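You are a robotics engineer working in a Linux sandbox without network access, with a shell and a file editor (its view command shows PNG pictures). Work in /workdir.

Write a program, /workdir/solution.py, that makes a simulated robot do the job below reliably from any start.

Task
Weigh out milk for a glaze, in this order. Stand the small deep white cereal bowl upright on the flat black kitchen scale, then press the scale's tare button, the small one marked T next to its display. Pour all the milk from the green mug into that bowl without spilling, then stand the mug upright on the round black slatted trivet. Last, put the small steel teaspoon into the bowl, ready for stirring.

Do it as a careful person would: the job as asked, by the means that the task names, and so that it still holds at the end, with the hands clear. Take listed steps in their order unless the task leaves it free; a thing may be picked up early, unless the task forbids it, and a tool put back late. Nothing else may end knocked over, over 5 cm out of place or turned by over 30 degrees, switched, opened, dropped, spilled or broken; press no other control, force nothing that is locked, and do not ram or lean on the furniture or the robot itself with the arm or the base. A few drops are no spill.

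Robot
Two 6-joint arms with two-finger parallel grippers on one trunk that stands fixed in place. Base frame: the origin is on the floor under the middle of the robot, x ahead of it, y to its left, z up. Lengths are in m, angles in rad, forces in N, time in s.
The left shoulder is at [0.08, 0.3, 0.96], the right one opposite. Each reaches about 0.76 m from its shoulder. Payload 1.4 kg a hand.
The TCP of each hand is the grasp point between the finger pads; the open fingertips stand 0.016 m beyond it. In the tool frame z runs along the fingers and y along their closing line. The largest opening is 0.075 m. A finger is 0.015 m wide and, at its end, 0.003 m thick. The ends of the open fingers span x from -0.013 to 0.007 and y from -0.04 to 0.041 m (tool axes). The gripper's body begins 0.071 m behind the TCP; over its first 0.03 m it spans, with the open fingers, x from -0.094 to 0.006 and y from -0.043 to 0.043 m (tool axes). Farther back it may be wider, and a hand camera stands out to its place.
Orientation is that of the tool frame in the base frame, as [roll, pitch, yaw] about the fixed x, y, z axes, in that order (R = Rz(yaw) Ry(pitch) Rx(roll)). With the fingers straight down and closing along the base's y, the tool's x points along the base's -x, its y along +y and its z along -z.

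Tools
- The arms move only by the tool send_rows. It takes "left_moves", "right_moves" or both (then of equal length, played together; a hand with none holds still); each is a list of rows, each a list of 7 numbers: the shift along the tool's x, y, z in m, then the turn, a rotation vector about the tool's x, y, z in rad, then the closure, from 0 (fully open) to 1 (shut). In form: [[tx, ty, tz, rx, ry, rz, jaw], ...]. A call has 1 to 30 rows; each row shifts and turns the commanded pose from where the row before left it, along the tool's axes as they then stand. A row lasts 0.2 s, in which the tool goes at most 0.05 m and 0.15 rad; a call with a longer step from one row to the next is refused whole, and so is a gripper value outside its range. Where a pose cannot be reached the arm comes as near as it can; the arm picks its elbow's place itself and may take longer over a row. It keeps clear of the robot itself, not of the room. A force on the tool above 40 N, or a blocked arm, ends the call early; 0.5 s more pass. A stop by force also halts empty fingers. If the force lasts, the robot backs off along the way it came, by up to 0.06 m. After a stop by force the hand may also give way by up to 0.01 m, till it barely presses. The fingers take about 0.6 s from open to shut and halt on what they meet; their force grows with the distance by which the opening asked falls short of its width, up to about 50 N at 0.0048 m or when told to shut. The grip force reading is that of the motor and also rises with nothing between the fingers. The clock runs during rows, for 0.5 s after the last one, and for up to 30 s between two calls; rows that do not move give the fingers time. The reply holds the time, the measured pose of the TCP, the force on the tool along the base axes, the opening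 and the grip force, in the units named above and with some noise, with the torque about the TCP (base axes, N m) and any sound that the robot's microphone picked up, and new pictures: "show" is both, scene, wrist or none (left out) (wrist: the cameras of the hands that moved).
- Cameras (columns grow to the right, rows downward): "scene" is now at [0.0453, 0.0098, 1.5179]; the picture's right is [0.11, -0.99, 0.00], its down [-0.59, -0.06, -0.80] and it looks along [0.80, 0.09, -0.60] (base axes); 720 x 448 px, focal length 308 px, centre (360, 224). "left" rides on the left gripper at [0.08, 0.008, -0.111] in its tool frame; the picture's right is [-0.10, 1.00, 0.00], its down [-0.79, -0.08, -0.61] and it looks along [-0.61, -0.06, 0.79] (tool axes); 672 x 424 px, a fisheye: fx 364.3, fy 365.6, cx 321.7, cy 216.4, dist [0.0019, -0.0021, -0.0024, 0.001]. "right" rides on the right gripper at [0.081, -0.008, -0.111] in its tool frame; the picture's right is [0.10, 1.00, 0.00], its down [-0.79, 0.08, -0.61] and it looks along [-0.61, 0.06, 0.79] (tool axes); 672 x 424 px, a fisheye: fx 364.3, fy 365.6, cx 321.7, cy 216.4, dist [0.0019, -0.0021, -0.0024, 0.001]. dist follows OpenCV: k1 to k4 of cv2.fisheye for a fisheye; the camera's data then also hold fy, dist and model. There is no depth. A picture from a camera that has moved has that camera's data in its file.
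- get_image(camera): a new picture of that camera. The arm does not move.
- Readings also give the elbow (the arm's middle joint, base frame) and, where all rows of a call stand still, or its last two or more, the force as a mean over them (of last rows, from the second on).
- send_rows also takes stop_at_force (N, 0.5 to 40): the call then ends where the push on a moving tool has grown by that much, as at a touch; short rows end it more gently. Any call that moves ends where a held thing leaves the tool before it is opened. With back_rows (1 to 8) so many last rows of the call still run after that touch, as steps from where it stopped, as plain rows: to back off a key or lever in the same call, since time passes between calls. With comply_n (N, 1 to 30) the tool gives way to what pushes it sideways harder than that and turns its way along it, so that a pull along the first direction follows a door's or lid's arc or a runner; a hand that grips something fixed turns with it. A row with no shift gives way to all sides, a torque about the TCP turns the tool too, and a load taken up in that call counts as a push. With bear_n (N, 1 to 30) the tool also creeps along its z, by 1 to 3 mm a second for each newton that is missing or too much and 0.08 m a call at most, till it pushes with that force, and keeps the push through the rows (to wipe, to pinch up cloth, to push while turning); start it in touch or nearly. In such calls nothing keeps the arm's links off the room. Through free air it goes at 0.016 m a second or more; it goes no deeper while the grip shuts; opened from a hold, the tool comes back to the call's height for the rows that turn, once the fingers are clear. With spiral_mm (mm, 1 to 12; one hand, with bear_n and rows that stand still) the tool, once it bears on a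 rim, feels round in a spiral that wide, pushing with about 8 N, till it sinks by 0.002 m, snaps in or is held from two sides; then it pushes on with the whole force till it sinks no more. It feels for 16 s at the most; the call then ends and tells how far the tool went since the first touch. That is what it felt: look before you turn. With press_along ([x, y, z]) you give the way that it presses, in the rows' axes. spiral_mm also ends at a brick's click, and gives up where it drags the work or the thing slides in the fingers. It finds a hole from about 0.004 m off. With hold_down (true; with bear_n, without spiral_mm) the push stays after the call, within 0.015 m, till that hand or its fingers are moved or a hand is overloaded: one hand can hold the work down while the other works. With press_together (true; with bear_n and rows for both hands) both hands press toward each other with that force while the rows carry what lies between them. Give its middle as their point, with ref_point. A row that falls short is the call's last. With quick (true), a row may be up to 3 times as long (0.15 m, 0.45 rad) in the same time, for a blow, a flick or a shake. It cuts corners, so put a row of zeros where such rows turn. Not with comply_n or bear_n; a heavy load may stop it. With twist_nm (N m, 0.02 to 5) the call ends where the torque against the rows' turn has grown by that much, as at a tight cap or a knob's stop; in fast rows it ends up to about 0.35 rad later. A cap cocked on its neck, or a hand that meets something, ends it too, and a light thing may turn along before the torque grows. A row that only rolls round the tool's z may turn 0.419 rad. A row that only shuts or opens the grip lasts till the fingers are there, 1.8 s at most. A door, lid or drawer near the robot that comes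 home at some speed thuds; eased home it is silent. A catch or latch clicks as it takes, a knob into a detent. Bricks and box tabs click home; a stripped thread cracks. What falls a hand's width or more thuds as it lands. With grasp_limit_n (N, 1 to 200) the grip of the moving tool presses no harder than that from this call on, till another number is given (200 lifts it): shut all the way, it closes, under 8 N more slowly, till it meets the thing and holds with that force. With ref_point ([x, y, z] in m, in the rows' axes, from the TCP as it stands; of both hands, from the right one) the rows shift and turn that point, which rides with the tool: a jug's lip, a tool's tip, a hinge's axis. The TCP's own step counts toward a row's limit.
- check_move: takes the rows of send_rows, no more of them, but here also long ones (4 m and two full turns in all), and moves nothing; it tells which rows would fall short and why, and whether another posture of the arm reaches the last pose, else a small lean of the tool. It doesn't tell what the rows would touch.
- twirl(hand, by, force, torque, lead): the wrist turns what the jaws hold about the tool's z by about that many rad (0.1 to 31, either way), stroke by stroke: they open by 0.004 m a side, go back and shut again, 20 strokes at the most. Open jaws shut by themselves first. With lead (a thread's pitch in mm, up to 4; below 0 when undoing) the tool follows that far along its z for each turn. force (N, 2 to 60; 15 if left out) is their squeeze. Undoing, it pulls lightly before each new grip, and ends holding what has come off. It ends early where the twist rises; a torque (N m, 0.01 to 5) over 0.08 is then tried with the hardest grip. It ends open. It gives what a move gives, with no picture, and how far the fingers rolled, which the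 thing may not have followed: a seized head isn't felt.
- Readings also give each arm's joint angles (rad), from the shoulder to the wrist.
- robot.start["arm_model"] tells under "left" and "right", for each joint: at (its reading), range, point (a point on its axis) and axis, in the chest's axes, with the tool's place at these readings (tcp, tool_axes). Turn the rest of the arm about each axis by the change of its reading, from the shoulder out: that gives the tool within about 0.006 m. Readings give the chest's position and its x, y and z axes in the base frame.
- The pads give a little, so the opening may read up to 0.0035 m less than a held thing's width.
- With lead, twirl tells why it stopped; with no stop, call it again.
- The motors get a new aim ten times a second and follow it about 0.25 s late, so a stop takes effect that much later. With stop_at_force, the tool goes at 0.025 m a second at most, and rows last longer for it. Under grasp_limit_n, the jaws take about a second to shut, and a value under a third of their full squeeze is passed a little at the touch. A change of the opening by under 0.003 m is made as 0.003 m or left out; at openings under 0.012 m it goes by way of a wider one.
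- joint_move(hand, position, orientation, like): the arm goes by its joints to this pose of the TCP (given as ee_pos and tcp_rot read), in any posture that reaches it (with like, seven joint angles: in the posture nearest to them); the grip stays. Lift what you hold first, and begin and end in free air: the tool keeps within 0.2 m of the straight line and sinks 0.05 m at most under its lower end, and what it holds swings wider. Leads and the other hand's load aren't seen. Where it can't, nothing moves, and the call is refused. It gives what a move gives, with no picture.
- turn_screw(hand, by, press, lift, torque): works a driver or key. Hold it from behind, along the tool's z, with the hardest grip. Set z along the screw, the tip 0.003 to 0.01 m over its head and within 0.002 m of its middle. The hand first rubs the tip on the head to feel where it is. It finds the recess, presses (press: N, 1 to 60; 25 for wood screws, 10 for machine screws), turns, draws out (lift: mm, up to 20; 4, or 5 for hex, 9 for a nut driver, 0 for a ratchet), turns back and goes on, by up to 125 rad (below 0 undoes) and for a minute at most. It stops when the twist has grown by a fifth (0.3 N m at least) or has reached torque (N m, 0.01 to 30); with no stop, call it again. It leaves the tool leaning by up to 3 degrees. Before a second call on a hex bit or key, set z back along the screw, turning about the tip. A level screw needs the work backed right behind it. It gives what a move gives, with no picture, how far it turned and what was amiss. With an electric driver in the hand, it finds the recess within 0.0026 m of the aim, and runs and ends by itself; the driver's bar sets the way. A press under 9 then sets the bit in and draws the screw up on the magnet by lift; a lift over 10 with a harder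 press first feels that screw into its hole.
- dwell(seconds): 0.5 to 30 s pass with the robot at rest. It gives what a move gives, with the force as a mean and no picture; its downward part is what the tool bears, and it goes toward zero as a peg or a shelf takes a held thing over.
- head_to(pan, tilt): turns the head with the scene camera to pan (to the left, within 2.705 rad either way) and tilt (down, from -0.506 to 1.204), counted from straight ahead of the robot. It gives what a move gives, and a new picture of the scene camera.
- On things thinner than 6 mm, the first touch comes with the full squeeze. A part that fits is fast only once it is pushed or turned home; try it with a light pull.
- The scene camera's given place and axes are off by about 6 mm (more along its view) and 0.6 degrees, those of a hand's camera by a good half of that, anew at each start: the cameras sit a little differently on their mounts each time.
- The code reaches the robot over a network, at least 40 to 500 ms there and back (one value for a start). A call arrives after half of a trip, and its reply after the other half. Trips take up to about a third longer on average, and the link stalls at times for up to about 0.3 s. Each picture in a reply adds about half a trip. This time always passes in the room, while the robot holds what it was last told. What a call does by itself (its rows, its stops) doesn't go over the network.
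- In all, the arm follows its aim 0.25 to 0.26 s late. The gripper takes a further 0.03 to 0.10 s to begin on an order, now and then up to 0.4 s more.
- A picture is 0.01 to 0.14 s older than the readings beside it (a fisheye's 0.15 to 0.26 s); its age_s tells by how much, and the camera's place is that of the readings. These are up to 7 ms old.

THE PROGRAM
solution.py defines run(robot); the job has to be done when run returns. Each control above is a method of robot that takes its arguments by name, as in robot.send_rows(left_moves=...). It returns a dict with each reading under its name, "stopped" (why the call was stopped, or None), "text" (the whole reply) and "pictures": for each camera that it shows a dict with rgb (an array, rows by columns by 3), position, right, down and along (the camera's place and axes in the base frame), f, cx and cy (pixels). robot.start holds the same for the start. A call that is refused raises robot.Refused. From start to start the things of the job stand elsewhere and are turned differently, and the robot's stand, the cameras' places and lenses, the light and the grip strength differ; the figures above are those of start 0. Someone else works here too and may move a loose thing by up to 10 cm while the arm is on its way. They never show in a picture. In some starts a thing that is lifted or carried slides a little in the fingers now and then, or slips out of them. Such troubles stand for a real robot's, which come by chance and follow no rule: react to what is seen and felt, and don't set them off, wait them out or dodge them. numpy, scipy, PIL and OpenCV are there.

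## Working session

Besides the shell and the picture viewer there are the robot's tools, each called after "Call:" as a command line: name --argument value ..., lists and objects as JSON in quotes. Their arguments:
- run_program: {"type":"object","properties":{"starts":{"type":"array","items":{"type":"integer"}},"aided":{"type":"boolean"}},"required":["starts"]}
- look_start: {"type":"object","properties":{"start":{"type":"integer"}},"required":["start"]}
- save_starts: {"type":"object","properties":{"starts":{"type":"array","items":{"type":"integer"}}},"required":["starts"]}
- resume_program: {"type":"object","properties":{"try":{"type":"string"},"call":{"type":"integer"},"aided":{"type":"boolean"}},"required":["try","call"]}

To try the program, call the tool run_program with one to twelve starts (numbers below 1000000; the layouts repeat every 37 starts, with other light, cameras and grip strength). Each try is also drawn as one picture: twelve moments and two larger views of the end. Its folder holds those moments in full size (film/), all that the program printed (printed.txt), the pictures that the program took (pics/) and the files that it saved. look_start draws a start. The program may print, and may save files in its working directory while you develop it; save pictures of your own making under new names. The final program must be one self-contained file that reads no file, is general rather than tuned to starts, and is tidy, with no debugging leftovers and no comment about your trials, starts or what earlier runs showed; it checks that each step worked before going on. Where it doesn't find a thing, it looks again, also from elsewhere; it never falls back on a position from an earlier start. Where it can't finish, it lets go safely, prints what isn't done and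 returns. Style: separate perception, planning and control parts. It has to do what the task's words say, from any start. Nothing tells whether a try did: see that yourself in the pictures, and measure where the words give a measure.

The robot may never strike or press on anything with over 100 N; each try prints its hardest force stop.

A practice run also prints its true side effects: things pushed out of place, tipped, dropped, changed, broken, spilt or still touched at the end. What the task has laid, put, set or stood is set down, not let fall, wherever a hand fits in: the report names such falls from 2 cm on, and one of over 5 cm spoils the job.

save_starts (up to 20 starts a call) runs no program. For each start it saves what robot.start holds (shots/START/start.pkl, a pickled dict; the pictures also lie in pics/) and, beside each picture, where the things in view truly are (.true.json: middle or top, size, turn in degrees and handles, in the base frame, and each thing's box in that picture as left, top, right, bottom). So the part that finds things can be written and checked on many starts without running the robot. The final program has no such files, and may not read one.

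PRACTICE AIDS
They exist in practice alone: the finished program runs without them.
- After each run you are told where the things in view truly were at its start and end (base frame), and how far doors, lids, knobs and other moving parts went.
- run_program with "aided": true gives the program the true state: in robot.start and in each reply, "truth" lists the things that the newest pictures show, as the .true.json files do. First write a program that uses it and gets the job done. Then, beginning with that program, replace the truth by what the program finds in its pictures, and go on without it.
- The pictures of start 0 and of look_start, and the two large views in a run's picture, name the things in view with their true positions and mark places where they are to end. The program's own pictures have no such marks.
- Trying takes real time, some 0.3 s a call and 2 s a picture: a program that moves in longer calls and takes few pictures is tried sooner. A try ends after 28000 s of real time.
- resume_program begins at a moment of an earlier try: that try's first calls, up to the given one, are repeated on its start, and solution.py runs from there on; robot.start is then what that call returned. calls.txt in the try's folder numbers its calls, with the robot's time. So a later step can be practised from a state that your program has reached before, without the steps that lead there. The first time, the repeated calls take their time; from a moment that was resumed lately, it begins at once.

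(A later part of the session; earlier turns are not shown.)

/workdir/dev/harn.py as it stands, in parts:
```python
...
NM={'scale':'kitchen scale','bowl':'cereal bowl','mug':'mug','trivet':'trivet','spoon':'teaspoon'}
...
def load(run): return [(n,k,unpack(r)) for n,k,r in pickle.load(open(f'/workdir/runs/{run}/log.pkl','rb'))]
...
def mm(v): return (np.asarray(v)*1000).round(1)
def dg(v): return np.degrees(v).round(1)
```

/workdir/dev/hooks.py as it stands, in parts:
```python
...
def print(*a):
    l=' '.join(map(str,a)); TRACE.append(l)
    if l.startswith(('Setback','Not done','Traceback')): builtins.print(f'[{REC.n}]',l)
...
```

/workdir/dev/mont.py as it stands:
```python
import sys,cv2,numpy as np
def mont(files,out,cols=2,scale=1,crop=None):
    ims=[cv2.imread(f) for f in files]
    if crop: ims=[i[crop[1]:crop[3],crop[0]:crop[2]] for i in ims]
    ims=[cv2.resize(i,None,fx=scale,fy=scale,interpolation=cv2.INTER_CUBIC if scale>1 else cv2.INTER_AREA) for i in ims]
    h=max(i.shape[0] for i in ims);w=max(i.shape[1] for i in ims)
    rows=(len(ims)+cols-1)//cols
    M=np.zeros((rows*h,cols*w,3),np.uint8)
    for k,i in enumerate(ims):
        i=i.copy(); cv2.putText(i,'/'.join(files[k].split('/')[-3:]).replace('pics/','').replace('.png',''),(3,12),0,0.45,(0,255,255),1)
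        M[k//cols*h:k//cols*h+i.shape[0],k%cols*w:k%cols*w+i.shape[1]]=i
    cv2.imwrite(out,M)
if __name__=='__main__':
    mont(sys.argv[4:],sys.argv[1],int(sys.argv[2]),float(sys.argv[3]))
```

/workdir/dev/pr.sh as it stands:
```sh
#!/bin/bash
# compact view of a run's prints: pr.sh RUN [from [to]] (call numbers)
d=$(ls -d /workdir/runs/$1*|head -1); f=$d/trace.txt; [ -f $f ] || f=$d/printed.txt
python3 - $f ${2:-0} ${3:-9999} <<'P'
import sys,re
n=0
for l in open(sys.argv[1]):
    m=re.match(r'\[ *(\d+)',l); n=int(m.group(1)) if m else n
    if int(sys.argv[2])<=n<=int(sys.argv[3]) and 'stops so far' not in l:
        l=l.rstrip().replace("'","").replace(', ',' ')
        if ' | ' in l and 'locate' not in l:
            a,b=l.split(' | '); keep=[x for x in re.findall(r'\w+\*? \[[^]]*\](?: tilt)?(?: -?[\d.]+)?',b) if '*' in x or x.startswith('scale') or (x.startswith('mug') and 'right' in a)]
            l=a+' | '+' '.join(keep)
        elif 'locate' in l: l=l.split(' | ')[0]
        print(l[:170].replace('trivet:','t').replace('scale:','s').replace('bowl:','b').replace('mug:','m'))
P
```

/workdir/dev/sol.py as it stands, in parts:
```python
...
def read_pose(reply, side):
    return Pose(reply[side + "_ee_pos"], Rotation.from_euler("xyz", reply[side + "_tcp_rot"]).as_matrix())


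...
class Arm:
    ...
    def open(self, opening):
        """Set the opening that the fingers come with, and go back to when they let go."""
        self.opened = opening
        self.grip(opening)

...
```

Call:
run_program --starts '[73,41,42,43,45,46]' --aided true

```text
start 73: the program ran to its end; ended at 356 s after 181 calls; force stops 0; side effects: none; picture: runs/043_start73/film.png
truly, at the start (base frame, m): cereal bowl middle [0.738, 0.218, 0.914], turned -15.0 degrees; kitchen scale middle [0.73, -0.006, 0.889], turned -90.0 degrees; kitchen scale tare button middle [0.644, -0.061, 0.899], slid to -0.0 (shut 0.0, open 0.002); mug middle [0.824, -0.231, 0.927], turned 10.0 degrees; trivet middle [0.65, -0.336, 0.889], turned 0.0 degrees; teaspoon middle [0.611, 0.185, 0.887], turned -93.0 degrees
truly, at the end (base frame, m): cereal bowl middle [0.713, 0.002, 0.932], turned -25.0 degrees; kitchen scale middle [0.73, -0.006, 0.889], turned -90.0 degrees; kitchen scale tare button middle [0.644, -0.061, 0.899], slid to -0.0 (shut 0.0, open 0.002); mug middle [0.628, -0.34, 0.945], turned -170.0 degrees; trivet middle [0.65, -0.336, 0.889], turned 0.0 degrees; teaspoon middle [0.703, -0.051, 0.953], turned 70.0 degrees
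truly, parts that move: kitchen scale tare button slides from 0 (shut) to 2 (open) mm: -0 at the start, -0 to 2 on the way, -0 at the end; cutlery drawer slides from 0 (shut) to 400 (open) mm: 0 at the start, 0 to 0 on the way, 0 at the end
[181   356] cpu 17

start 41: the program ran to its end; ended at 299 s after 164 calls; force stops 0; side effects: none; picture: runs/043_start41/film.png
truly, at the start (base frame, m): cereal bowl middle [0.623, 0.332, 0.914], turned -168.0 degrees; kitchen scale middle [0.68, 0.046, 0.889], turned -90.0 degrees; kitchen scale tare button middle [0.594, -0.009, 0.899], slid to -0.0 (shut 0.0, open 0.002); mug middle [0.748, -0.157, 0.927], turned -89.0 degrees; trivet middle [0.584, -0.258, 0.889], turned -78.0 degrees; teaspoon middle [0.507, 0.055, 0.887], turned -109.0 degrees
truly, at the end (base frame, m): cereal bowl middle [0.691, 0.043, 0.932], turned 162.0 degrees; kitchen scale middle [0.68, 0.046, 0.889], turned -90.0 degrees; kitchen scale tare button middle [0.594, -0.009, 0.899], slid to -0.0 (shut 0.0, open 0.002); mug middle [0.566, -0.258, 0.945], turned -177.0 degrees; trivet middle [0.584, -0.258, 0.889], turned -78.0 degrees; teaspoon middle [0.692, 0.009, 0.947], turned 81.0 degrees
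truly, parts that move: kitchen scale tare button slides from 0 (shut) to 2 (open) mm: -0 at the start, -0 to 1.9 on the way, -0 at the end; cutlery drawer slides from 0 (shut) to 400 (open) mm: 0 at the start, 0 to 0 on the way, 0 at the end
[164   299] cpu 14

start 42: the program ran to its end; ended at 232 s after 134 calls; force stops 0; side effects: none; picture: runs/043_start42/film.png
truly, at the start (base frame, m): cereal bowl middle [0.625, 0.386, 0.914], turned -124.0 degrees; kitchen scale middle [0.68, 0.117, 0.889], turned -92.0 degrees; kitchen scale tare button middle [0.592, 0.065, 0.899], slid to -0.0 (shut 0.0, open 0.002); mug middle [0.745, -0.041, 0.927], turned 178.0 degrees; trivet middle [0.578, -0.242, 0.889], turned 76.0 degrees; teaspoon middle [0.523, 0.107, 0.887], turned -77.0 degrees
truly, at the end (base frame, m): cereal bowl middle [0.679, 0.107, 0.932], turned -147.0 degrees; kitchen scale middle [0.68, 0.117, 0.889], turned -92.0 degrees; kitchen scale tare button middle [0.592, 0.065, 0.899], slid to -0.0 (shut 0.0, open 0.002); mug middle [0.558, -0.24, 0.945], turned -179.0 degrees; trivet middle [0.578, -0.242, 0.889], turned 76.0 degrees; teaspoon middle [0.709, 0.125, 0.947], turned -140.0 degrees
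truly, parts that move: kitchen scale tare button slides from 0 (shut) to 2 (open) mm: -0 at the start, -0 to 1 on the way, -0 at the end; cutlery drawer slides from 0 (shut) to 400 (open) mm: 0 at the start, 0 to 0 on the way, 0 at the end
[134   232] cpu 11

start 43: the program ran to its end; ended at 302 s after 166 calls; force stops 0; side effects: teaspoon was let fall 3 cm into its place; picture: runs/043_start43/film.png
truly, at the start (base frame, m): cereal bowl middle [0.653, 0.388, 0.914], turned 4.0 degrees; kitchen scale middle [0.698, 0.15, 0.889], turned -90.0 degrees; kitchen scale tare button middle [0.612, 0.095, 0.899], slid to -0.0 (shut 0.0, open 0.002); mug middle [0.681, -0.024, 0.927], turned -74.0 degrees; trivet middle [0.632, -0.218, 0.889], turned 71.0 degrees; teaspoon middle [0.555, 0.22, 0.887], turned 95.0 degrees
truly, at the end (base frame, m): cereal bowl middle [0.687, 0.132, 0.932], turned -24.0 degrees; kitchen scale middle [0.698, 0.15, 0.889], turned -90.0 degrees; kitchen scale tare button middle [0.612, 0.095, 0.899], slid to -0.0 (shut 0.0, open 0.002); mug middle [0.614, -0.225, 0.945], turned -160.0 degrees; trivet middle [0.632, -0.218, 0.889], turned 71.0 degrees; teaspoon middle [0.711, 0.145, 0.94], turned -143.0 degrees
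truly, parts that move: kitchen scale tare button slides from 0 (shut) to 2 (open) mm: -0 at the start, -0 to 1 on the way, -0 at the end; cutlery drawer slides from 0 (shut) to 400 (open) mm: 0 at the start, 0 to 0 on the way, 0 at the end
[166   302] cpu 15

start 45: the program ran to its end; ended at 163 s after 109 calls; force stops 0; side effects: none; picture: runs/043_start45/film.png
truly, at the start (base frame, m): cereal bowl middle [0.697, 0.307, 0.914], turned -14.0 degrees; kitchen scale middle [0.693, 0.105, 0.889], turned -97.0 degrees; kitchen scale tare button middle [0.601, 0.061, 0.899], slid to -0.0 (shut 0.0, open 0.002); mug middle [0.745, -0.068, 0.927], turned 6.0 degrees; trivet middle [0.567, -0.205, 0.889], turned -90.0 degrees; teaspoon middle [0.514, 0.201, 0.887], turned 90.0 degrees; cutlery drawer middle [0.731, 0.049, 0.725], slid to 0.0 (shut 0.0, open 0.4)
truly, at the end (base frame, m): cereal bowl middle [0.693, 0.223, 0.923], turned 0.0 degrees; kitchen scale middle [0.693, 0.105, 0.889], turned -97.0 degrees; kitchen scale tare button middle [0.601, 0.061, 0.899], slid to -0.0 (shut 0.0, open 0.002); mug middle [0.745, -0.068, 0.927], turned 6.0 degrees; trivet middle [0.567, -0.205, 0.889], turned -90.0 degrees; teaspoon middle [0.514, 0.201, 0.887], turned 90.0 degrees
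truly, parts that move: kitchen scale tare button slides from 0 (shut) to 2 (open) mm: -0 at the start, -0 to -0 on the way, -0 at the end; cutlery drawer slides from 0 (shut) to 400 (open) mm: 0 at the start, 0 to 0 on the way, 0 at the end
[24] Setback: send_rows was stopped: stopped in row 11 (left hand): the held thing left the tool; the commanded pose is now the measured one.
[58] Setback: send_rows was stopped: stopped in row 10 (left hand): the held thing left the tool; the commanded pose is now the measured one.
[81] Setback: cannot find the bowl.
[94] Setback: cannot find the bowl.
[107] Setback: cannot find the bowl.
[109] Not done: stand the bowl on the scale; press tare; pour the milk into the bowl; stand the mug on the trivet; put the teaspoon into the bowl.
[109   163] cpu 12

start 46: the program ran to its end; ended at 231 s after 138 calls; force stops 0; side effects: none; picture: runs/043_start46/film.png
truly, at the start (base frame, m): cereal bowl middle [0.677, 0.399, 0.914], turned -169.0 degrees; kitchen scale middle [0.68, 0.128, 0.889], turned -90.0 degrees; kitchen scale tare button middle [0.594, 0.073, 0.899], slid to -0.0 (shut 0.0, open 0.002); mug middle [0.715, -0.055, 0.927], turned 178.0 degrees; trivet middle [0.573, -0.241, 0.889], turned -168.0 degrees; teaspoon middle [0.54, 0.208, 0.887], turned 90.0 degrees
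truly, at the end (base frame, m): cereal bowl middle [0.686, 0.115, 0.932], turned 160.0 degrees; kitchen scale middle [0.68, 0.128, 0.889], turned -90.0 degrees; kitchen scale tare button middle [0.594, 0.073, 0.899], slid to -0.0 (shut 0.0, open 0.002); mug middle [0.556, -0.237, 0.945], turned -178.0 degrees; trivet middle [0.573, -0.241, 0.889], turned -168.0 degrees; teaspoon middle [0.698, 0.076, 0.949], turned 101.0 degrees
truly, parts that move: kitchen scale tare button slides from 0 (shut) to 2 (open) mm: -0 at the start, -0 to 1.3 on the way, -0 at the end; cutlery drawer slides from 0 (shut) to 400 (open) mm: 0 at the start, 0 to 0 on the way, 0 at the end
[138   230] cpu 12
```

```bash
cd /workdir; dev/pr.sh 043_start45 0 84
```

```text
[  0     0] ===== begin
[  4     6] ===== stand_bowl
[  4     6] survey scale trivet bowl mug spoon
[  5     7]  scene {} |
[  5     7]  locate scale True [699.9 109.5 880.0] -97.0 0.86
[  5     7]  locate trivet True [567.7 -195.7 880.0] 159.2 0.98
[  5     7]  locate bowl True [700.1 310.1 880.0] -154.8 0.97
[  5     7]  locate mug True [729.4 -64.6 880.0] 174.5 0.86
[  5     7]  locate spoon True [516.3 204.7 880.0] 90.0 0.27
[  5     7] view left scale 60
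[  7    14]  left {s 1.0 t 0.64 b 1.0 m 0.78} hand [0.4 2.0 5.7] 2.9 | scale [7.8 3.4] -0.5
[  7    14] view left bowl 65 -15 -50
[ 10    18]  left {s 0.93 b 1.0} hand [2.2 -1.9 -1.5] 0.3 | scale [8.1 1.8] -0.4
[ 10    18] plan_bowl_grasp pitch 43.2 (0.1s)
[ 10    18] reach_for left bowl [67.1 10.5 55.9] 0.036
[ 14    24]  left {s 0.99 b 0.98} hand [1.9 2.4 -0.8] 1.0 | scale [9.2 0.8] -0.3
[ 18    29]  left {b 0.93} hand [-0.1 -0.8 0.2] 0.1 | scale [9.4 0.4] -0.3
[ 22    34]  -> pitch 43.2 off [-1.1 0.6 -0.1] 0.2
[ 22    34] lift left bowl 3.0
[ 23    35]  grip 0.0 -> 10.3
      #24> stopped in row 11 (left hand): the held thing left the tool; the commanded pose is now the measured one
Setback: send_rows was stopped: stopped in row 11 (left hand): the held thing left the tool; the commanded pose is now the measured one.
[ 24    38] recover
[ 25    40]  withdraw left
[ 26    42]   lag left [-1.9 0.0 -9.0] [0.0 1.3 -1.2 1.9 0.2 -0.2] lead [-0.2 -0.8 0.4 0.5 -0.3 -0.3]
[ 30    48]  withdraw right
[ 34    54]  survey
[ 35    55]   scene {s 0.87 t 0.98 b 0.95 m 0.89} | scale [8.9 -0.3] -0.3
[ 35    55] ===== stand_bowl
[ 35    55] survey scale trivet bowl mug spoon
[ 36    56]  scene {s 0.85 t 0.98 b 0.97 m 0.86} | scale [8.7 -0.4] -0.3
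[ 36    56]  locate spoon True [523.9 200.0 880.0] 89.5 0.28
[ 36    56] view left scale 60
[ 38    60]  left {s 0.99 t 0.71 b 0.98 m 0.8} hand [-1.1 -1.9 0.2] 0.1 | scale [9.3 -1.3] -0.4
[ 38    60] view left bowl 65 -15 -50
[ 40    63]  left {s 1.0 b 1.0} hand [0.1 -0.0 0.1] 0.3 | scale [9.3 -0.9] -0.4
[ 40    63] plan_bowl_grasp pitch 43.2 (0.1s)
[ 40    63] reach_for left bowl [66.9 11.3 55.9] 0.036
[ 44    70]  left {s 1.0 b 1.0} hand [-0.0 0.9 -0.0] 0.1 | scale [9.2 -0.9] -0.4
[ 49    75]  left {} hand [0.0 0.0 0.0] 0.0 | scale [9.2 -0.9] -0.4
[ 50    77]  lag left [3.0 1.9 8.5] [-0.2 -0.3 -0.5 -0.3 -0.3 -0.3] lead [0.0 0.4 -0.9 -0.8 0.3 0.2]
[ 53    80]  -> pitch 43.2 off [0.1 -0.7 1.5] 0.3
[ 53    80] lift left bowl 3.0
[ 54    82]  grip 0.0 -> 11.0
[ 55    85]  true (8 0.908)
[ 55    85]  -> opening 11.0 weight 3.0
[ 55    85] set_down left bowl f scale
[ 56    85]  left {s 0.94 m 0.64} hand [-0.0 -0.0 -0.8] 0.2 | scale [9.8 -1.4] -0.4 bowl* [10.8 2.9 -3.5] tilt 1.0
[ 57    85]  scene {s 0.84 t 0.98 m 0.88} | scale [9.7 -1.6] -0.4 bowl* [10.7 2.8 -3.5] tilt 1.0
[ 57    85]  plan_set_down pitch 44.7 lean 0.0 slide 0.0 (0.0s)
      #58> stopped in row 10 (left hand): the held thing left the tool; the commanded pose is now the measured one
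Setback: send_rows was stopped: stopped in row 10 (left hand): the held thing left the tool; the commanded pose is now the measured one.
[ 58    88] recover
[ 59    89]  withdraw left
[ 64    98]  withdraw right
[ 68   104]  survey
[ 69   105]   scene {s 0.78 t 0.98 b 0.33 m 0.89} | scale [9.5 -1.6] -0.4
[ 69   105]   locate bowl False  |
[ 69   105]   locate bowl False  |
[ 69   105] ===== stand_bowl
[ 69   105] survey scale trivet bowl mug spoon
[ 70   106]  scene {s 0.79 t 0.98 b 0.33 m 0.89} | scale [9.4 -1.7] -0.4
[ 70   106]  locate bowl False  |
[ 70   106]  locate bowl False  |
[ 70   106]  locate spoon True [524.5 198.3 880.0] 89.5 0.28
[ 71   108]  scene {s 0.82 t 0.84 b 0.28 m 0.74} | scale [4.7 -0.8] -0.5
[ 71   108]  locate bowl False  |
[ 71   108]  locate bowl False  |
[ 72   110]  scene {s 0.74 t 0.89 b 0.39 m 0.89} | scale [4.1 -3.5] -0.6
[ 72   110]  locate bowl False  |
[ 72   110]  locate bowl False  |
[ 75   114]  left {s 0.97 t 0.77 b 0.2} hand [1.4 -0.5 2.1] 0.5 | scale [4.3 -3.2] -0.7
[ 75   114]  locate bowl False  |
[ 75   114]  locate bowl False  |
[ 79   120]  right {s 0.97 t 0.93 b 0.39 m 0.98} hand [-3.3 -3.8 -2.3] 1.8 | scale [4.3 -3.1] -0.6 mug [4.3 -3.4] 168.5
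[ 79   120]  locate bowl False  |
[ 79   120]  locate bowl False  |
Setback: cannot find the bowl.
[ 81   123] recover
[ 81   123]  survey
[ 82   124]   scene {s 0.81 t 0.97 b 0.41 m 0.89} | scale [4.2 -3.1] -0.6
[ 82   124]   locate bowl False  |
[ 82   124]   locate bowl False  |
[ 82   124] ===== stand_bowl
[ 82   124] survey scale trivet bowl mug spoon
[ 83   125]  scene {s 0.83 t 0.97 b 0.39 m 0.88} | scale [4.2 -3.0] -0.6
[ 83   125]  locate bowl False  |
[ 83   125]  locate bowl False  |
[ 83   125]  locate spoon True [519.5 198.6 880.0] 90.0 0.27
[ 84   127]  scene {s 0.82 t 0.84 b 0.38 m 0.78} | scale [3.3 -2.0] -0.5
[ 84   127]  locate bowl False  |
[ 84   127]  locate bowl False  |
```

View /workdir/runs/043_start45/film.png

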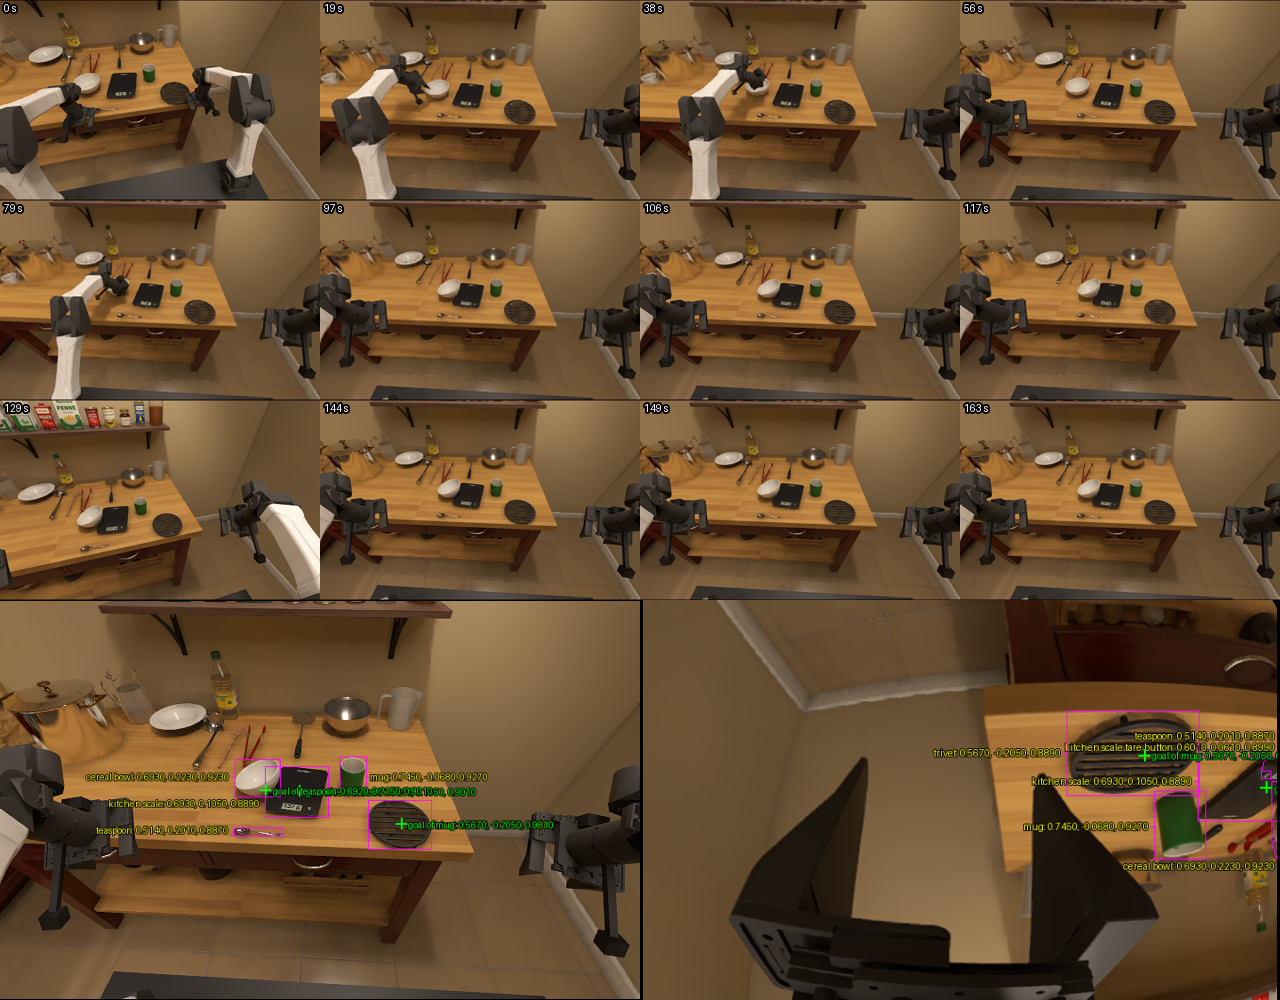

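```bash
cd /workdir/dev; export OMP_NUM_THREADS=1; cat > t_g.py <<'P'
from harn import *
import sys,glob
d=glob.glob('/workdir/runs/'+sys.argv[1])[0]; L=pickle.load(open(d+'/log.pkl','rb')); side=sys.argv[2]; nm=NM[sys.argv[3]]
for a,b in zip(sys.argv[4::2],sys.argv[5::2]):
  for i in range(int(a),int(b)+1):
    n,k,r=L[i]
    if side+'_ee_pos' not in r: print(i,n); continue
    s={t['name']:t for t in r.get('truth') or []}.get(nm); H=read_pose(r,side)
    print(i,n[:4],len(k.get(side+'_moves',[])),'t',r['t'],mm(H.p).astype(int),'pit',dg(np.arcsin(-H.R[2,2])),'open',mm(r[side+'_opening']),int(r[side+'_finger_force']),np.round(r[side+'_wrist_force']).astype(int),s and f"{s['centre']} y{s['yaw']} tilt {s['tilt']} {s['foot_top_z']}",r.get('heard') or '',(r.get('stopped') or '')[:60])
P
python t_g.py 043_start45 left bowl 21 26 52 60 69 69; for s in 73 41 42 43 46; do n=$(grep -m1 "lift left bowl" ../runs/043_start$s/trace.txt | sed 's/\[ *\([0-9]*\).*/\1/'); echo start $s; grep -m1 plan_bowl_grasp ../runs/043_start$s/trace.txt; python t_g.py 043_start$s left bowl $((n+1)) $((n+9)) | grep -v get_; done
```

```text
21 send 3 t 32.9 [642 265 926] pit 44.6 open 36.1 0 [-8 -1 -3] [0.697, 0.307, 0.914] y-14.0 tilt 0 [0.88, 0.948]  
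22 send 3 t 34.1 [647 266 933] pit 43.6 open 36.1 0 [ 4  1 -2] [0.697, 0.307, 0.914] y-14.0 tilt 0 [0.88, 0.948]  
23 send 2 t 35.2 [642 265 929] pit 44.6 open 10.3 57 [4 0 0] [0.7, 0.305, 0.918] y-20.0 tilt 7 [0.875, 0.961]  
24 send 13 t 38.1 [656 265 986] pit 41.0 open 0.0 43 [-3 -1 -1] [0.721, 0.313, 0.914] y-15.0 tilt 0 [0.88, 0.948]  stopped in row 11 (left hand): the held thing left the tool;
25 send 2 t 39.5 [656 265 986] pit 41.0 open 36.1 0 [ 1 -1  2] [0.721, 0.313, 0.914] y-15.0 tilt 0 [0.88, 0.948]  
26 send 10 t 42.0 [ 628  283 1017] pit 42.4 open 36.1 0 [-6 -2 -5] [0.721, 0.313, 0.914] y-15.0 tilt 0 [0.88, 0.948]  
52 send 3 t 79.3 [669 270 929] pit 44.0 open 36.1 0 [0 1 0] [0.721, 0.313, 0.914] y-15.0 tilt 0 [0.88, 0.948]  
53 send 3 t 80.5 [670 271 930] pit 43.7 open 36.1 0 [6 0 0] [0.721, 0.313, 0.914] y-15.0 tilt 0 [0.88, 0.948]  
54 send 2 t 81.6 [664 270 926] pit 45.1 open 11.0 57 [ 1  1 -1] [0.721, 0.31, 0.918] y-22.0 tilt 7 [0.874, 0.962]  
55 send 13 t 84.8 [652 269 962] pit 44.1 open 11.0 58 [10  1 -1] [0.71, 0.308, 0.954] y-22.0 tilt 8 [0.908, 1.0]  
56 get_image
57 get_image
58 send 20 t 87.9 [ 631  155 1011] pit 40.0 open 0.0 44 [1 0 1] [0.693, 0.223, 0.923] y0.0 tilt 18 [0.865, 0.982]  stopped in row 10 (left hand): the held thing left the tool;
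59 send 2 t 89.1 [ 631  155 1011] pit 40.1 open 36.1 0 [-2  1 -1] [0.693, 0.223, 0.923] y0.0 tilt 18 [0.865, 0.982]  
60 send 10 t 91.7 [ 608  177 1051] pit 40.1 open 36.1 0 [-2  0 -2] [0.693, 0.223, 0.923] y0.0 tilt 18 [0.865, 0.982]  
69 head 0 t 104.8 [ 294  395 1056] pit 63.8 open 75.0 0 [1 0 1] [0.693, 0.223, 0.923] y0.0 tilt 18 [0.865, 0.982]  
start 73
[  9    19] plan_bowl_grasp pitch 32.1 (0.1s)
17 send 2 t 30.8 [707 280 926] pit 33.5 open 10.7 50 [-2  0  1] [0.744, 0.217, 0.919] y-8.0 tilt 9 [0.869, 0.969]  
18 send 13 t 34.2 [708 279 964] pit 33.7 open 10.4 49 [ 8 -2 -1] [0.745, 0.217, 0.952] y-9.0 tilt 7 [0.904, 0.999]  
21 send 9 t 37.9 [ 701  279 1016] pit 32.4 open 10.4 49 [ 7 -1 -1] [0.739, 0.217, 1.006] y-8.0 tilt 9 [0.956, 1.055]  
22 send 16 t 42.0 [682  80 970] pit 32.7 open 10.4 50 [-8  4 -5] [0.7, 0.012, 0.96] y-26.0 tilt 8 [0.911, 1.008]  
25 send 5 t 44.6 [699  74 962] pit 32.4 open 10.4 49 [-9  4 -4] [0.716, 0.004, 0.951] y-26.0 tilt 8 [0.902, 1.0]  
start 41
[ 10    20] plan_bowl_grasp pitch 37.7 (0.1s)
20 send 2 t 34.4 [568 284 932] pit 39.0 open 10.3 57 [2 0 1] [0.625, 0.329, 0.918] y-174.0 tilt 8 [0.871, 0.966]  
21 send 13 t 37.7 [573 283 972] pit 37.8 open 10.3 56 [-1 -1 -2] [0.629, 0.328, 0.96] y-174.0 tilt 9 [0.911, 1.009]  
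24 send 24 t 43.7 [599  32 989] pit 38.7 open 10.3 56 [10 -3 -2] [0.67, 0.048, 0.971] y160.0 tilt 7 [0.924, 1.018]  
25 send 3 t 45.0 [605  30 965] pit 39.5 open 10.3 57 [-4  2 -4] [0.675, 0.046, 0.947] y160.0 tilt 7 [0.901, 0.993]  
28 send 4 t 47.1 [617  27 960] pit 38.4 open 10.3 56 [-9  2 -5] [0.687, 0.041, 0.943] y160.0 tilt 8 [0.896, 0.99]  
start 42
[  9    17] plan_bowl_grasp pitch 49.4 (0.1s)
18 send 2 t 28.8 [564 418 931] pit 51.1 open 9.8 55 [-4  0  0] [0.629, 0.386, 0.916] y-121.0 tilt 3 [0.877, 0.955]  
19 send 13 t 32.0 [562 418 967] pit 51.1 open 9.8 54 [ 5  0 -2] [0.627, 0.386, 0.951] y-121.0 tilt 3 [0.911, 0.991]  
22 send 23 t 37.7 [611 173 988] pit 51.3 open 9.8 54 [ 7 -2 -1] [0.656, 0.117, 0.971] y-146.0 tilt 3 [0.932, 1.01]  
23 send 3 t 38.9 [621 170 969] pit 51.0 open 9.8 55 [-6  2 -3] [0.665, 0.114, 0.953] y-146.0 tilt 3 [0.914, 0.992]  
26 send 5 t 41.0 [638 167 960] pit 50.7 open 9.8 55 [-14   4  -7] [0.681, 0.108, 0.944] y-147.0 tilt 4 [0.905, 0.984]  
start 43
[ 10    19] plan_bowl_grasp pitch 43.2 (0.1s)
18 send 2 t 31.5 [613 332 925] pit 46.9 open 9.7 50 [-4  0  1] [0.659, 0.387, 0.917] y-2.0 tilt 5 [0.875, 0.958]  
19 send 13 t 34.8 [612 334 958] pit 47.4 open 9.7 50 [ 6  1 -2] [0.657, 0.388, 0.948] y-1.0 tilt 4 [0.907, 0.989]  
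22 send 22 t 40.5 [609 106 988] pit 46.4 open 9.7 51 [ 8  0 -1] [0.67, 0.134, 0.976] y-24.0 tilt 5 [0.934, 1.018]  
23 send 3 t 41.8 [619 103 965] pit 46.7 open 9.7 50 [ 1 -1 -1] [0.679, 0.131, 0.953] y-24.0 tilt 5 [0.911, 0.994]  
26 send 4 t 43.9 [628 102 959] pit 46.1 open 9.7 51 [-7  1 -4] [0.687, 0.129, 0.948] y-24.0 tilt 5 [0.906, 0.991]  
start 46
[ 10    18] plan_bowl_grasp pitch 49.4 (0.1s)
19 send 2 t 32.7 [617 362 933] pit 50.7 open 10.3 59 [-3  0  1] [0.684, 0.394, 0.918] y-177.0 tilt 7 [0.871, 0.965]  
20 send 13 t 35.9 [618 363 968] pit 50.4 open 10.3 59 [ 9  3 -2] [0.685, 0.395, 0.951] y-176.0 tilt 7 [0.904, 0.998]  
23 send 23 t 41.5 [581 118 987] pit 51.0 open 10.3 59 [10 -2  0] [0.654, 0.12, 0.969] y158.0 tilt 7 [0.923, 1.015]  
24 send 3 t 42.6 [591 115 972] pit 50.5 open 10.3 58 [-6  1 -4] [0.665, 0.117, 0.956] y158.0 tilt 7 [0.908, 1.003]  
27 send 5 t 44.6 [610 112 963] pit 50.1 open 10.3 59 [-10   2  -6] [0.683, 0.113, 0.947] y158.0 tilt 8 [0.898, 0.995]  
```

```bash
cd /workdir/dev; export OMP_NUM_THREADS=1; for s in 73 41 42 43 46; do grep -E "plan_spoon_rest|tip in spoon|steel" ../runs/043_start$s/trace.txt | cut -c1-120; n=$(grep "plan_spoon_rest" ../runs/043_start$s/trace.txt | tail -1| sed 's/\[ *\([0-9]*\).*/\1/'); python t_g.py 043_start$s left spoon $n $((n+13)) | grep -v get_ | tail -8 | cut -c1-150; done; cd ..; python dev/mont.py /tmp/m.png 3 0.7 $(for s in 73 41 42 43 46; do ls runs/043_start$s/ov_*.jpg | tail -1; done)
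```

```text
[164   315]   tip in spoon frame [10.6, 3.8, 7.6] force [-7.7, 1.1, 0.1] 0
[166   320] plan_spoon_rest pitch 24.0 slope 59.1 (3.6s)
[179   350] steel_in_bowl 0.0866432837235757 (0.0s)
167 send 30 t 330.1 [ 616   65 1043] pit 39.8 open 4.7 49 [-4  1 -3] [0.629, 0.059, 1.037] y172.0 tilt 59 [0.973, 1.101]  
168 send 15 t 333.8 [ 625    9 1135] pit 23.2 open 4.7 49 [-5  2 -3] [0.636, -0.003, 1.134] y66.0 tilt 84 [1.067, 1.201]  
169 send 6 t 335.8 [ 670  -13 1047] pit 23.9 open 4.7 49 [-10   6  -4] [0.68, -0.025, 1.046] y67.0 tilt 83 [0.979, 1.112]  
172 send 8 t 339.1 [690 -21 995] pit 23.9 open 4.7 49 [-12   5  -3] [0.699, -0.035, 0.994] y67.0 tilt 84 [0.927, 1.061]  
175 send 9 t 342.7 [695 -24 966] pit 22.9 open 4.7 50 [-8  3 -1] [0.703, -0.039, 0.965] y67.0 tilt 85 [0.899, 1.032]  
176 send 2 t 344.0 [697 -24 969] pit 22.2 open 19.8 0 [ 4 -4  1] [0.704, -0.051, 0.953] y71.0 tilt 43 [0.899, 1.007]  
177 send 11 t 347.0 [663  -1 980] pit 24.0 open 19.8 0 [ 7 -4  0] [0.703, -0.051, 0.953] y70.0 tilt 43 [0.899, 1.007]  
178 send 9 t 349.6 [ 640   71 1047] pit 40.8 open 19.8 0 [10 -4  3] [0.703, -0.051, 0.953] y70.0 tilt 43 [0.899, 1.007]  
[145   258]   tip in spoon frame [9.6, 2.2, 4.3] force [5.3, -2.7, 2.4] 0
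[147   262] plan_spoon_rest pitch 30.0 slope 53.5 (2.6s)
[162   293] steel_in_bowl 0.08939235946535216 (0.0s)
149 send 13 t 274.1 [ 619   56 1132] pit 28.9 open 4.6 57 [ 8 -4  4] [0.626, 0.047, 1.129] y75.0 tilt 80 [1.063, 1.195]  
150 send 6 t 276.1 [ 668   37 1046] pit 29.8 open 4.6 56 [ 6 -2  3] [0.674, 0.027, 1.042] y76.0 tilt 79 [0.976, 1.108]  
153 send 8 t 279.1 [681  31 991] pit 30.3 open 4.6 56 [ 2 -2  2] [0.687, 0.021, 0.987] y77.0 tilt 79 [0.921, 1.053]  
154 send 3 t 280.6 [ 684   28 1006] pit 28.2 open 4.6 57 [13 -5  2] [0.691, 0.018, 1.002] y73.0 tilt 81 [0.936, 1.068]  
155 send 3 t 282.1 [680  31 995] pit 29.8 open 4.6 57 [10 -4  2] [0.686, 0.02, 0.99] y76.0 tilt 79 [0.924, 1.056]  
158 send 9 t 285.1 [681  30 968] pit 29.3 open 4.6 57 [10 -4  2] [0.687, 0.02, 0.964] y75.0 tilt 80 [0.898, 1.03]  
159 send 2 t 287.2 [680  29 968] pit 29.3 open 19.7 0 [1 0 1] [0.692, 0.009, 0.947] y81.0 tilt 36 [0.899, 0.994]  
160 send 12 t 290.3 [653  50 985] pit 30.0 open 19.7 0 [ 7 -3  1] [0.692, 0.009, 0.947] y81.0 tilt 36 [0.899, 0.994]  
[117   197]   tip in spoon frame [9.2, 0.6, 5.1] force [6.8, -1.7, -1.0] 0
[119   201] plan_spoon_rest pitch 36.0 slope 47.4 (1.7s)
[132   226] steel_in_bowl 0.03611716750402882 (0.0s)
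120 send 29 t 209.1 [ 617  144 1117] pit 36.1 open 4.8 54 [ 5 -1  2] [0.624, 0.14, 1.117] y-133.0 tilt 72 [1.054, 1.181]  
121 send 6 t 210.9 [ 669  134 1033] pit 37.3 open 4.8 55 [-8  1 -3] [0.677, 0.13, 1.034] y-134.0 tilt 71 [0.971, 1.097]  
124 send 8 t 213.5 [689 130 979] pit 38.2 open 4.8 55 [-9  1 -2] [0.697, 0.126, 0.98] y-135.0 tilt 70 [0.917, 1.042]  
125 send 3 t 214.8 [693 129 989] pit 36.3 open 4.8 54 [10 -3  1] [0.701, 0.124, 0.988] y-134.0 tilt 72 [0.925, 1.052]  
128 send 8 t 217.4 [691 128 964] pit 36.7 open 4.8 55 [ 4 -1  0] [0.699, 0.124, 0.963] y-134.0 tilt 72 [0.9, 1.026]  
129 send 2 t 219.0 [691 128 964] pit 37.0 open 19.7 0 [-6  2 -2] [0.709, 0.125, 0.947] y-140.0 tilt 38 [0.897, 0.996]  
130 send 11 t 221.9 [661 137 983] pit 37.0 open 19.7 0 [ 7 -2  1] [0.709, 0.125, 0.947] y-140.0 tilt 38 [0.897, 0.996]  
131 send 20 t 226.5 [ 611  156 1055] pit 50.6 open 19.7 0 [-2  0 -2] [0.709, 0.125, 0.947] y-140.0 tilt 38 [0.897, 0.996]  
[146   260]   tip in spoon frame [9.6, -4.7, 7.7] force [0.5, -1.1, 3.7] 0
[148   264] plan_spoon_rest pitch 30.0 slope 57.0 (3.3s)
[164   296] steel_in_bowl 0.05792567311338642 (0.0s)
150 send 30 t 275.9 [ 635  160 1096] pit 36.8 open 4.4 51 [ 0  0 -1] [0.639, 0.157, 1.106] y-138.0 tilt 80 [1.039, 1.173]  
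151 send 3 t 277.2 [ 639  156 1116] pit 33.0 open 1.9 51 [2 0 0] [0.641, 0.153, 1.131] y-129.0 tilt 125 [1.07, 1.191]  
152 send 6 t 279.1 [ 690  145 1029] pit 34.1 open 1.9 50 [-3  1 -1] [0.691, 0.143, 1.043] y-131.0 tilt 124 [0.983, 1.103]  
155 send 7 t 281.8 [691 146 988] pit 33.9 open 1.9 51 [-3  1 -1] [0.694, 0.143, 1.002] y-131.0 tilt 124 [0.941, 1.062]  
156 send 3 t 283.1 [698 145 983] pit 33.7 open 1.9 50 [-6  0  0] [0.7, 0.143, 0.999] y-135.0 tilt 124 [0.94, 1.058]  
157 send 3 t 284.3 [697 146 983] pit 33.7 open 1.9 51 [1 0 0] [0.701, 0.144, 0.999] y-135.0 tilt 124 [0.94, 1.058]  
160 send 9 t 287.5 [696 147 957] pit 33.7 open 1.9 50 [-10   1  -3] [0.7, 0.146, 0.973] y-135.0 tilt 124 [0.914, 1.033]  
161 send 2 t 288.8 [697 148 958] pit 33.4 open 19.9 0 [0 0 1] [0.711, 0.145, 0.94] y-143.0 tilt 154 [0.903, 0.978]  
[120   200]   tip in spoon frame [9.8, -2.7, 6.4] force [6.7, -2.4, 2.3] 0
[122   203] plan_spoon_rest pitch 36.0 slope 46.9 (1.7s)
[136   225] steel_in_bowl 0.061143236325718074 (0.0s)
124 send 18 t 211.0 [ 643  108 1096] pit 33.8 open 4.2 59 [ 5 -2  3] [0.655, 0.098, 1.095] y96.0 tilt 60 [1.033, 1.157]  
125 send 4 t 212.3 [ 667   96 1047] pit 34.6 open 4.2 59 [-3  2  0] [0.678, 0.087, 1.046] y97.0 tilt 60 [0.984, 1.108]  
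128 send 7 t 214.8 [680  89 991] pit 35.9 open 4.2 59 [-6  3  0] [0.691, 0.079, 0.991] y98.0 tilt 58 [0.929, 1.052]  
129 send 3 t 215.9 [685  91 998] pit 34.7 open 4.2 59 [-8  3 -2] [0.696, 0.08, 0.997] y97.0 tilt 59 [0.936, 1.059]  
132 send 8 t 218.5 [682  92 968] pit 35.1 open 4.2 59 [ 7 -3  0] [0.693, 0.081, 0.966] y98.0 tilt 59 [0.905, 1.027]  
133 send 2 t 219.7 [683  93 968] pit 34.9 open 20.1 0 [ 7 -3  1] [0.698, 0.076, 0.949] y101.0 tilt 39 [0.898, 0.999]  
134 send 11 t 222.5 [652 101 990] pit 34.9 open 20.1 0 [ 5 -2 -1] [0.698, 0.076, 0.949] y101.0 tilt 39 [0.898, 0.999]  
135 send 9 t 224.9 [ 613  158 1059] pit 49.0 open 20.1 0 [ 1 -2 -2] [0.698, 0.076, 0.949] y101.0 tilt 39 [0.898, 0.999]  
```

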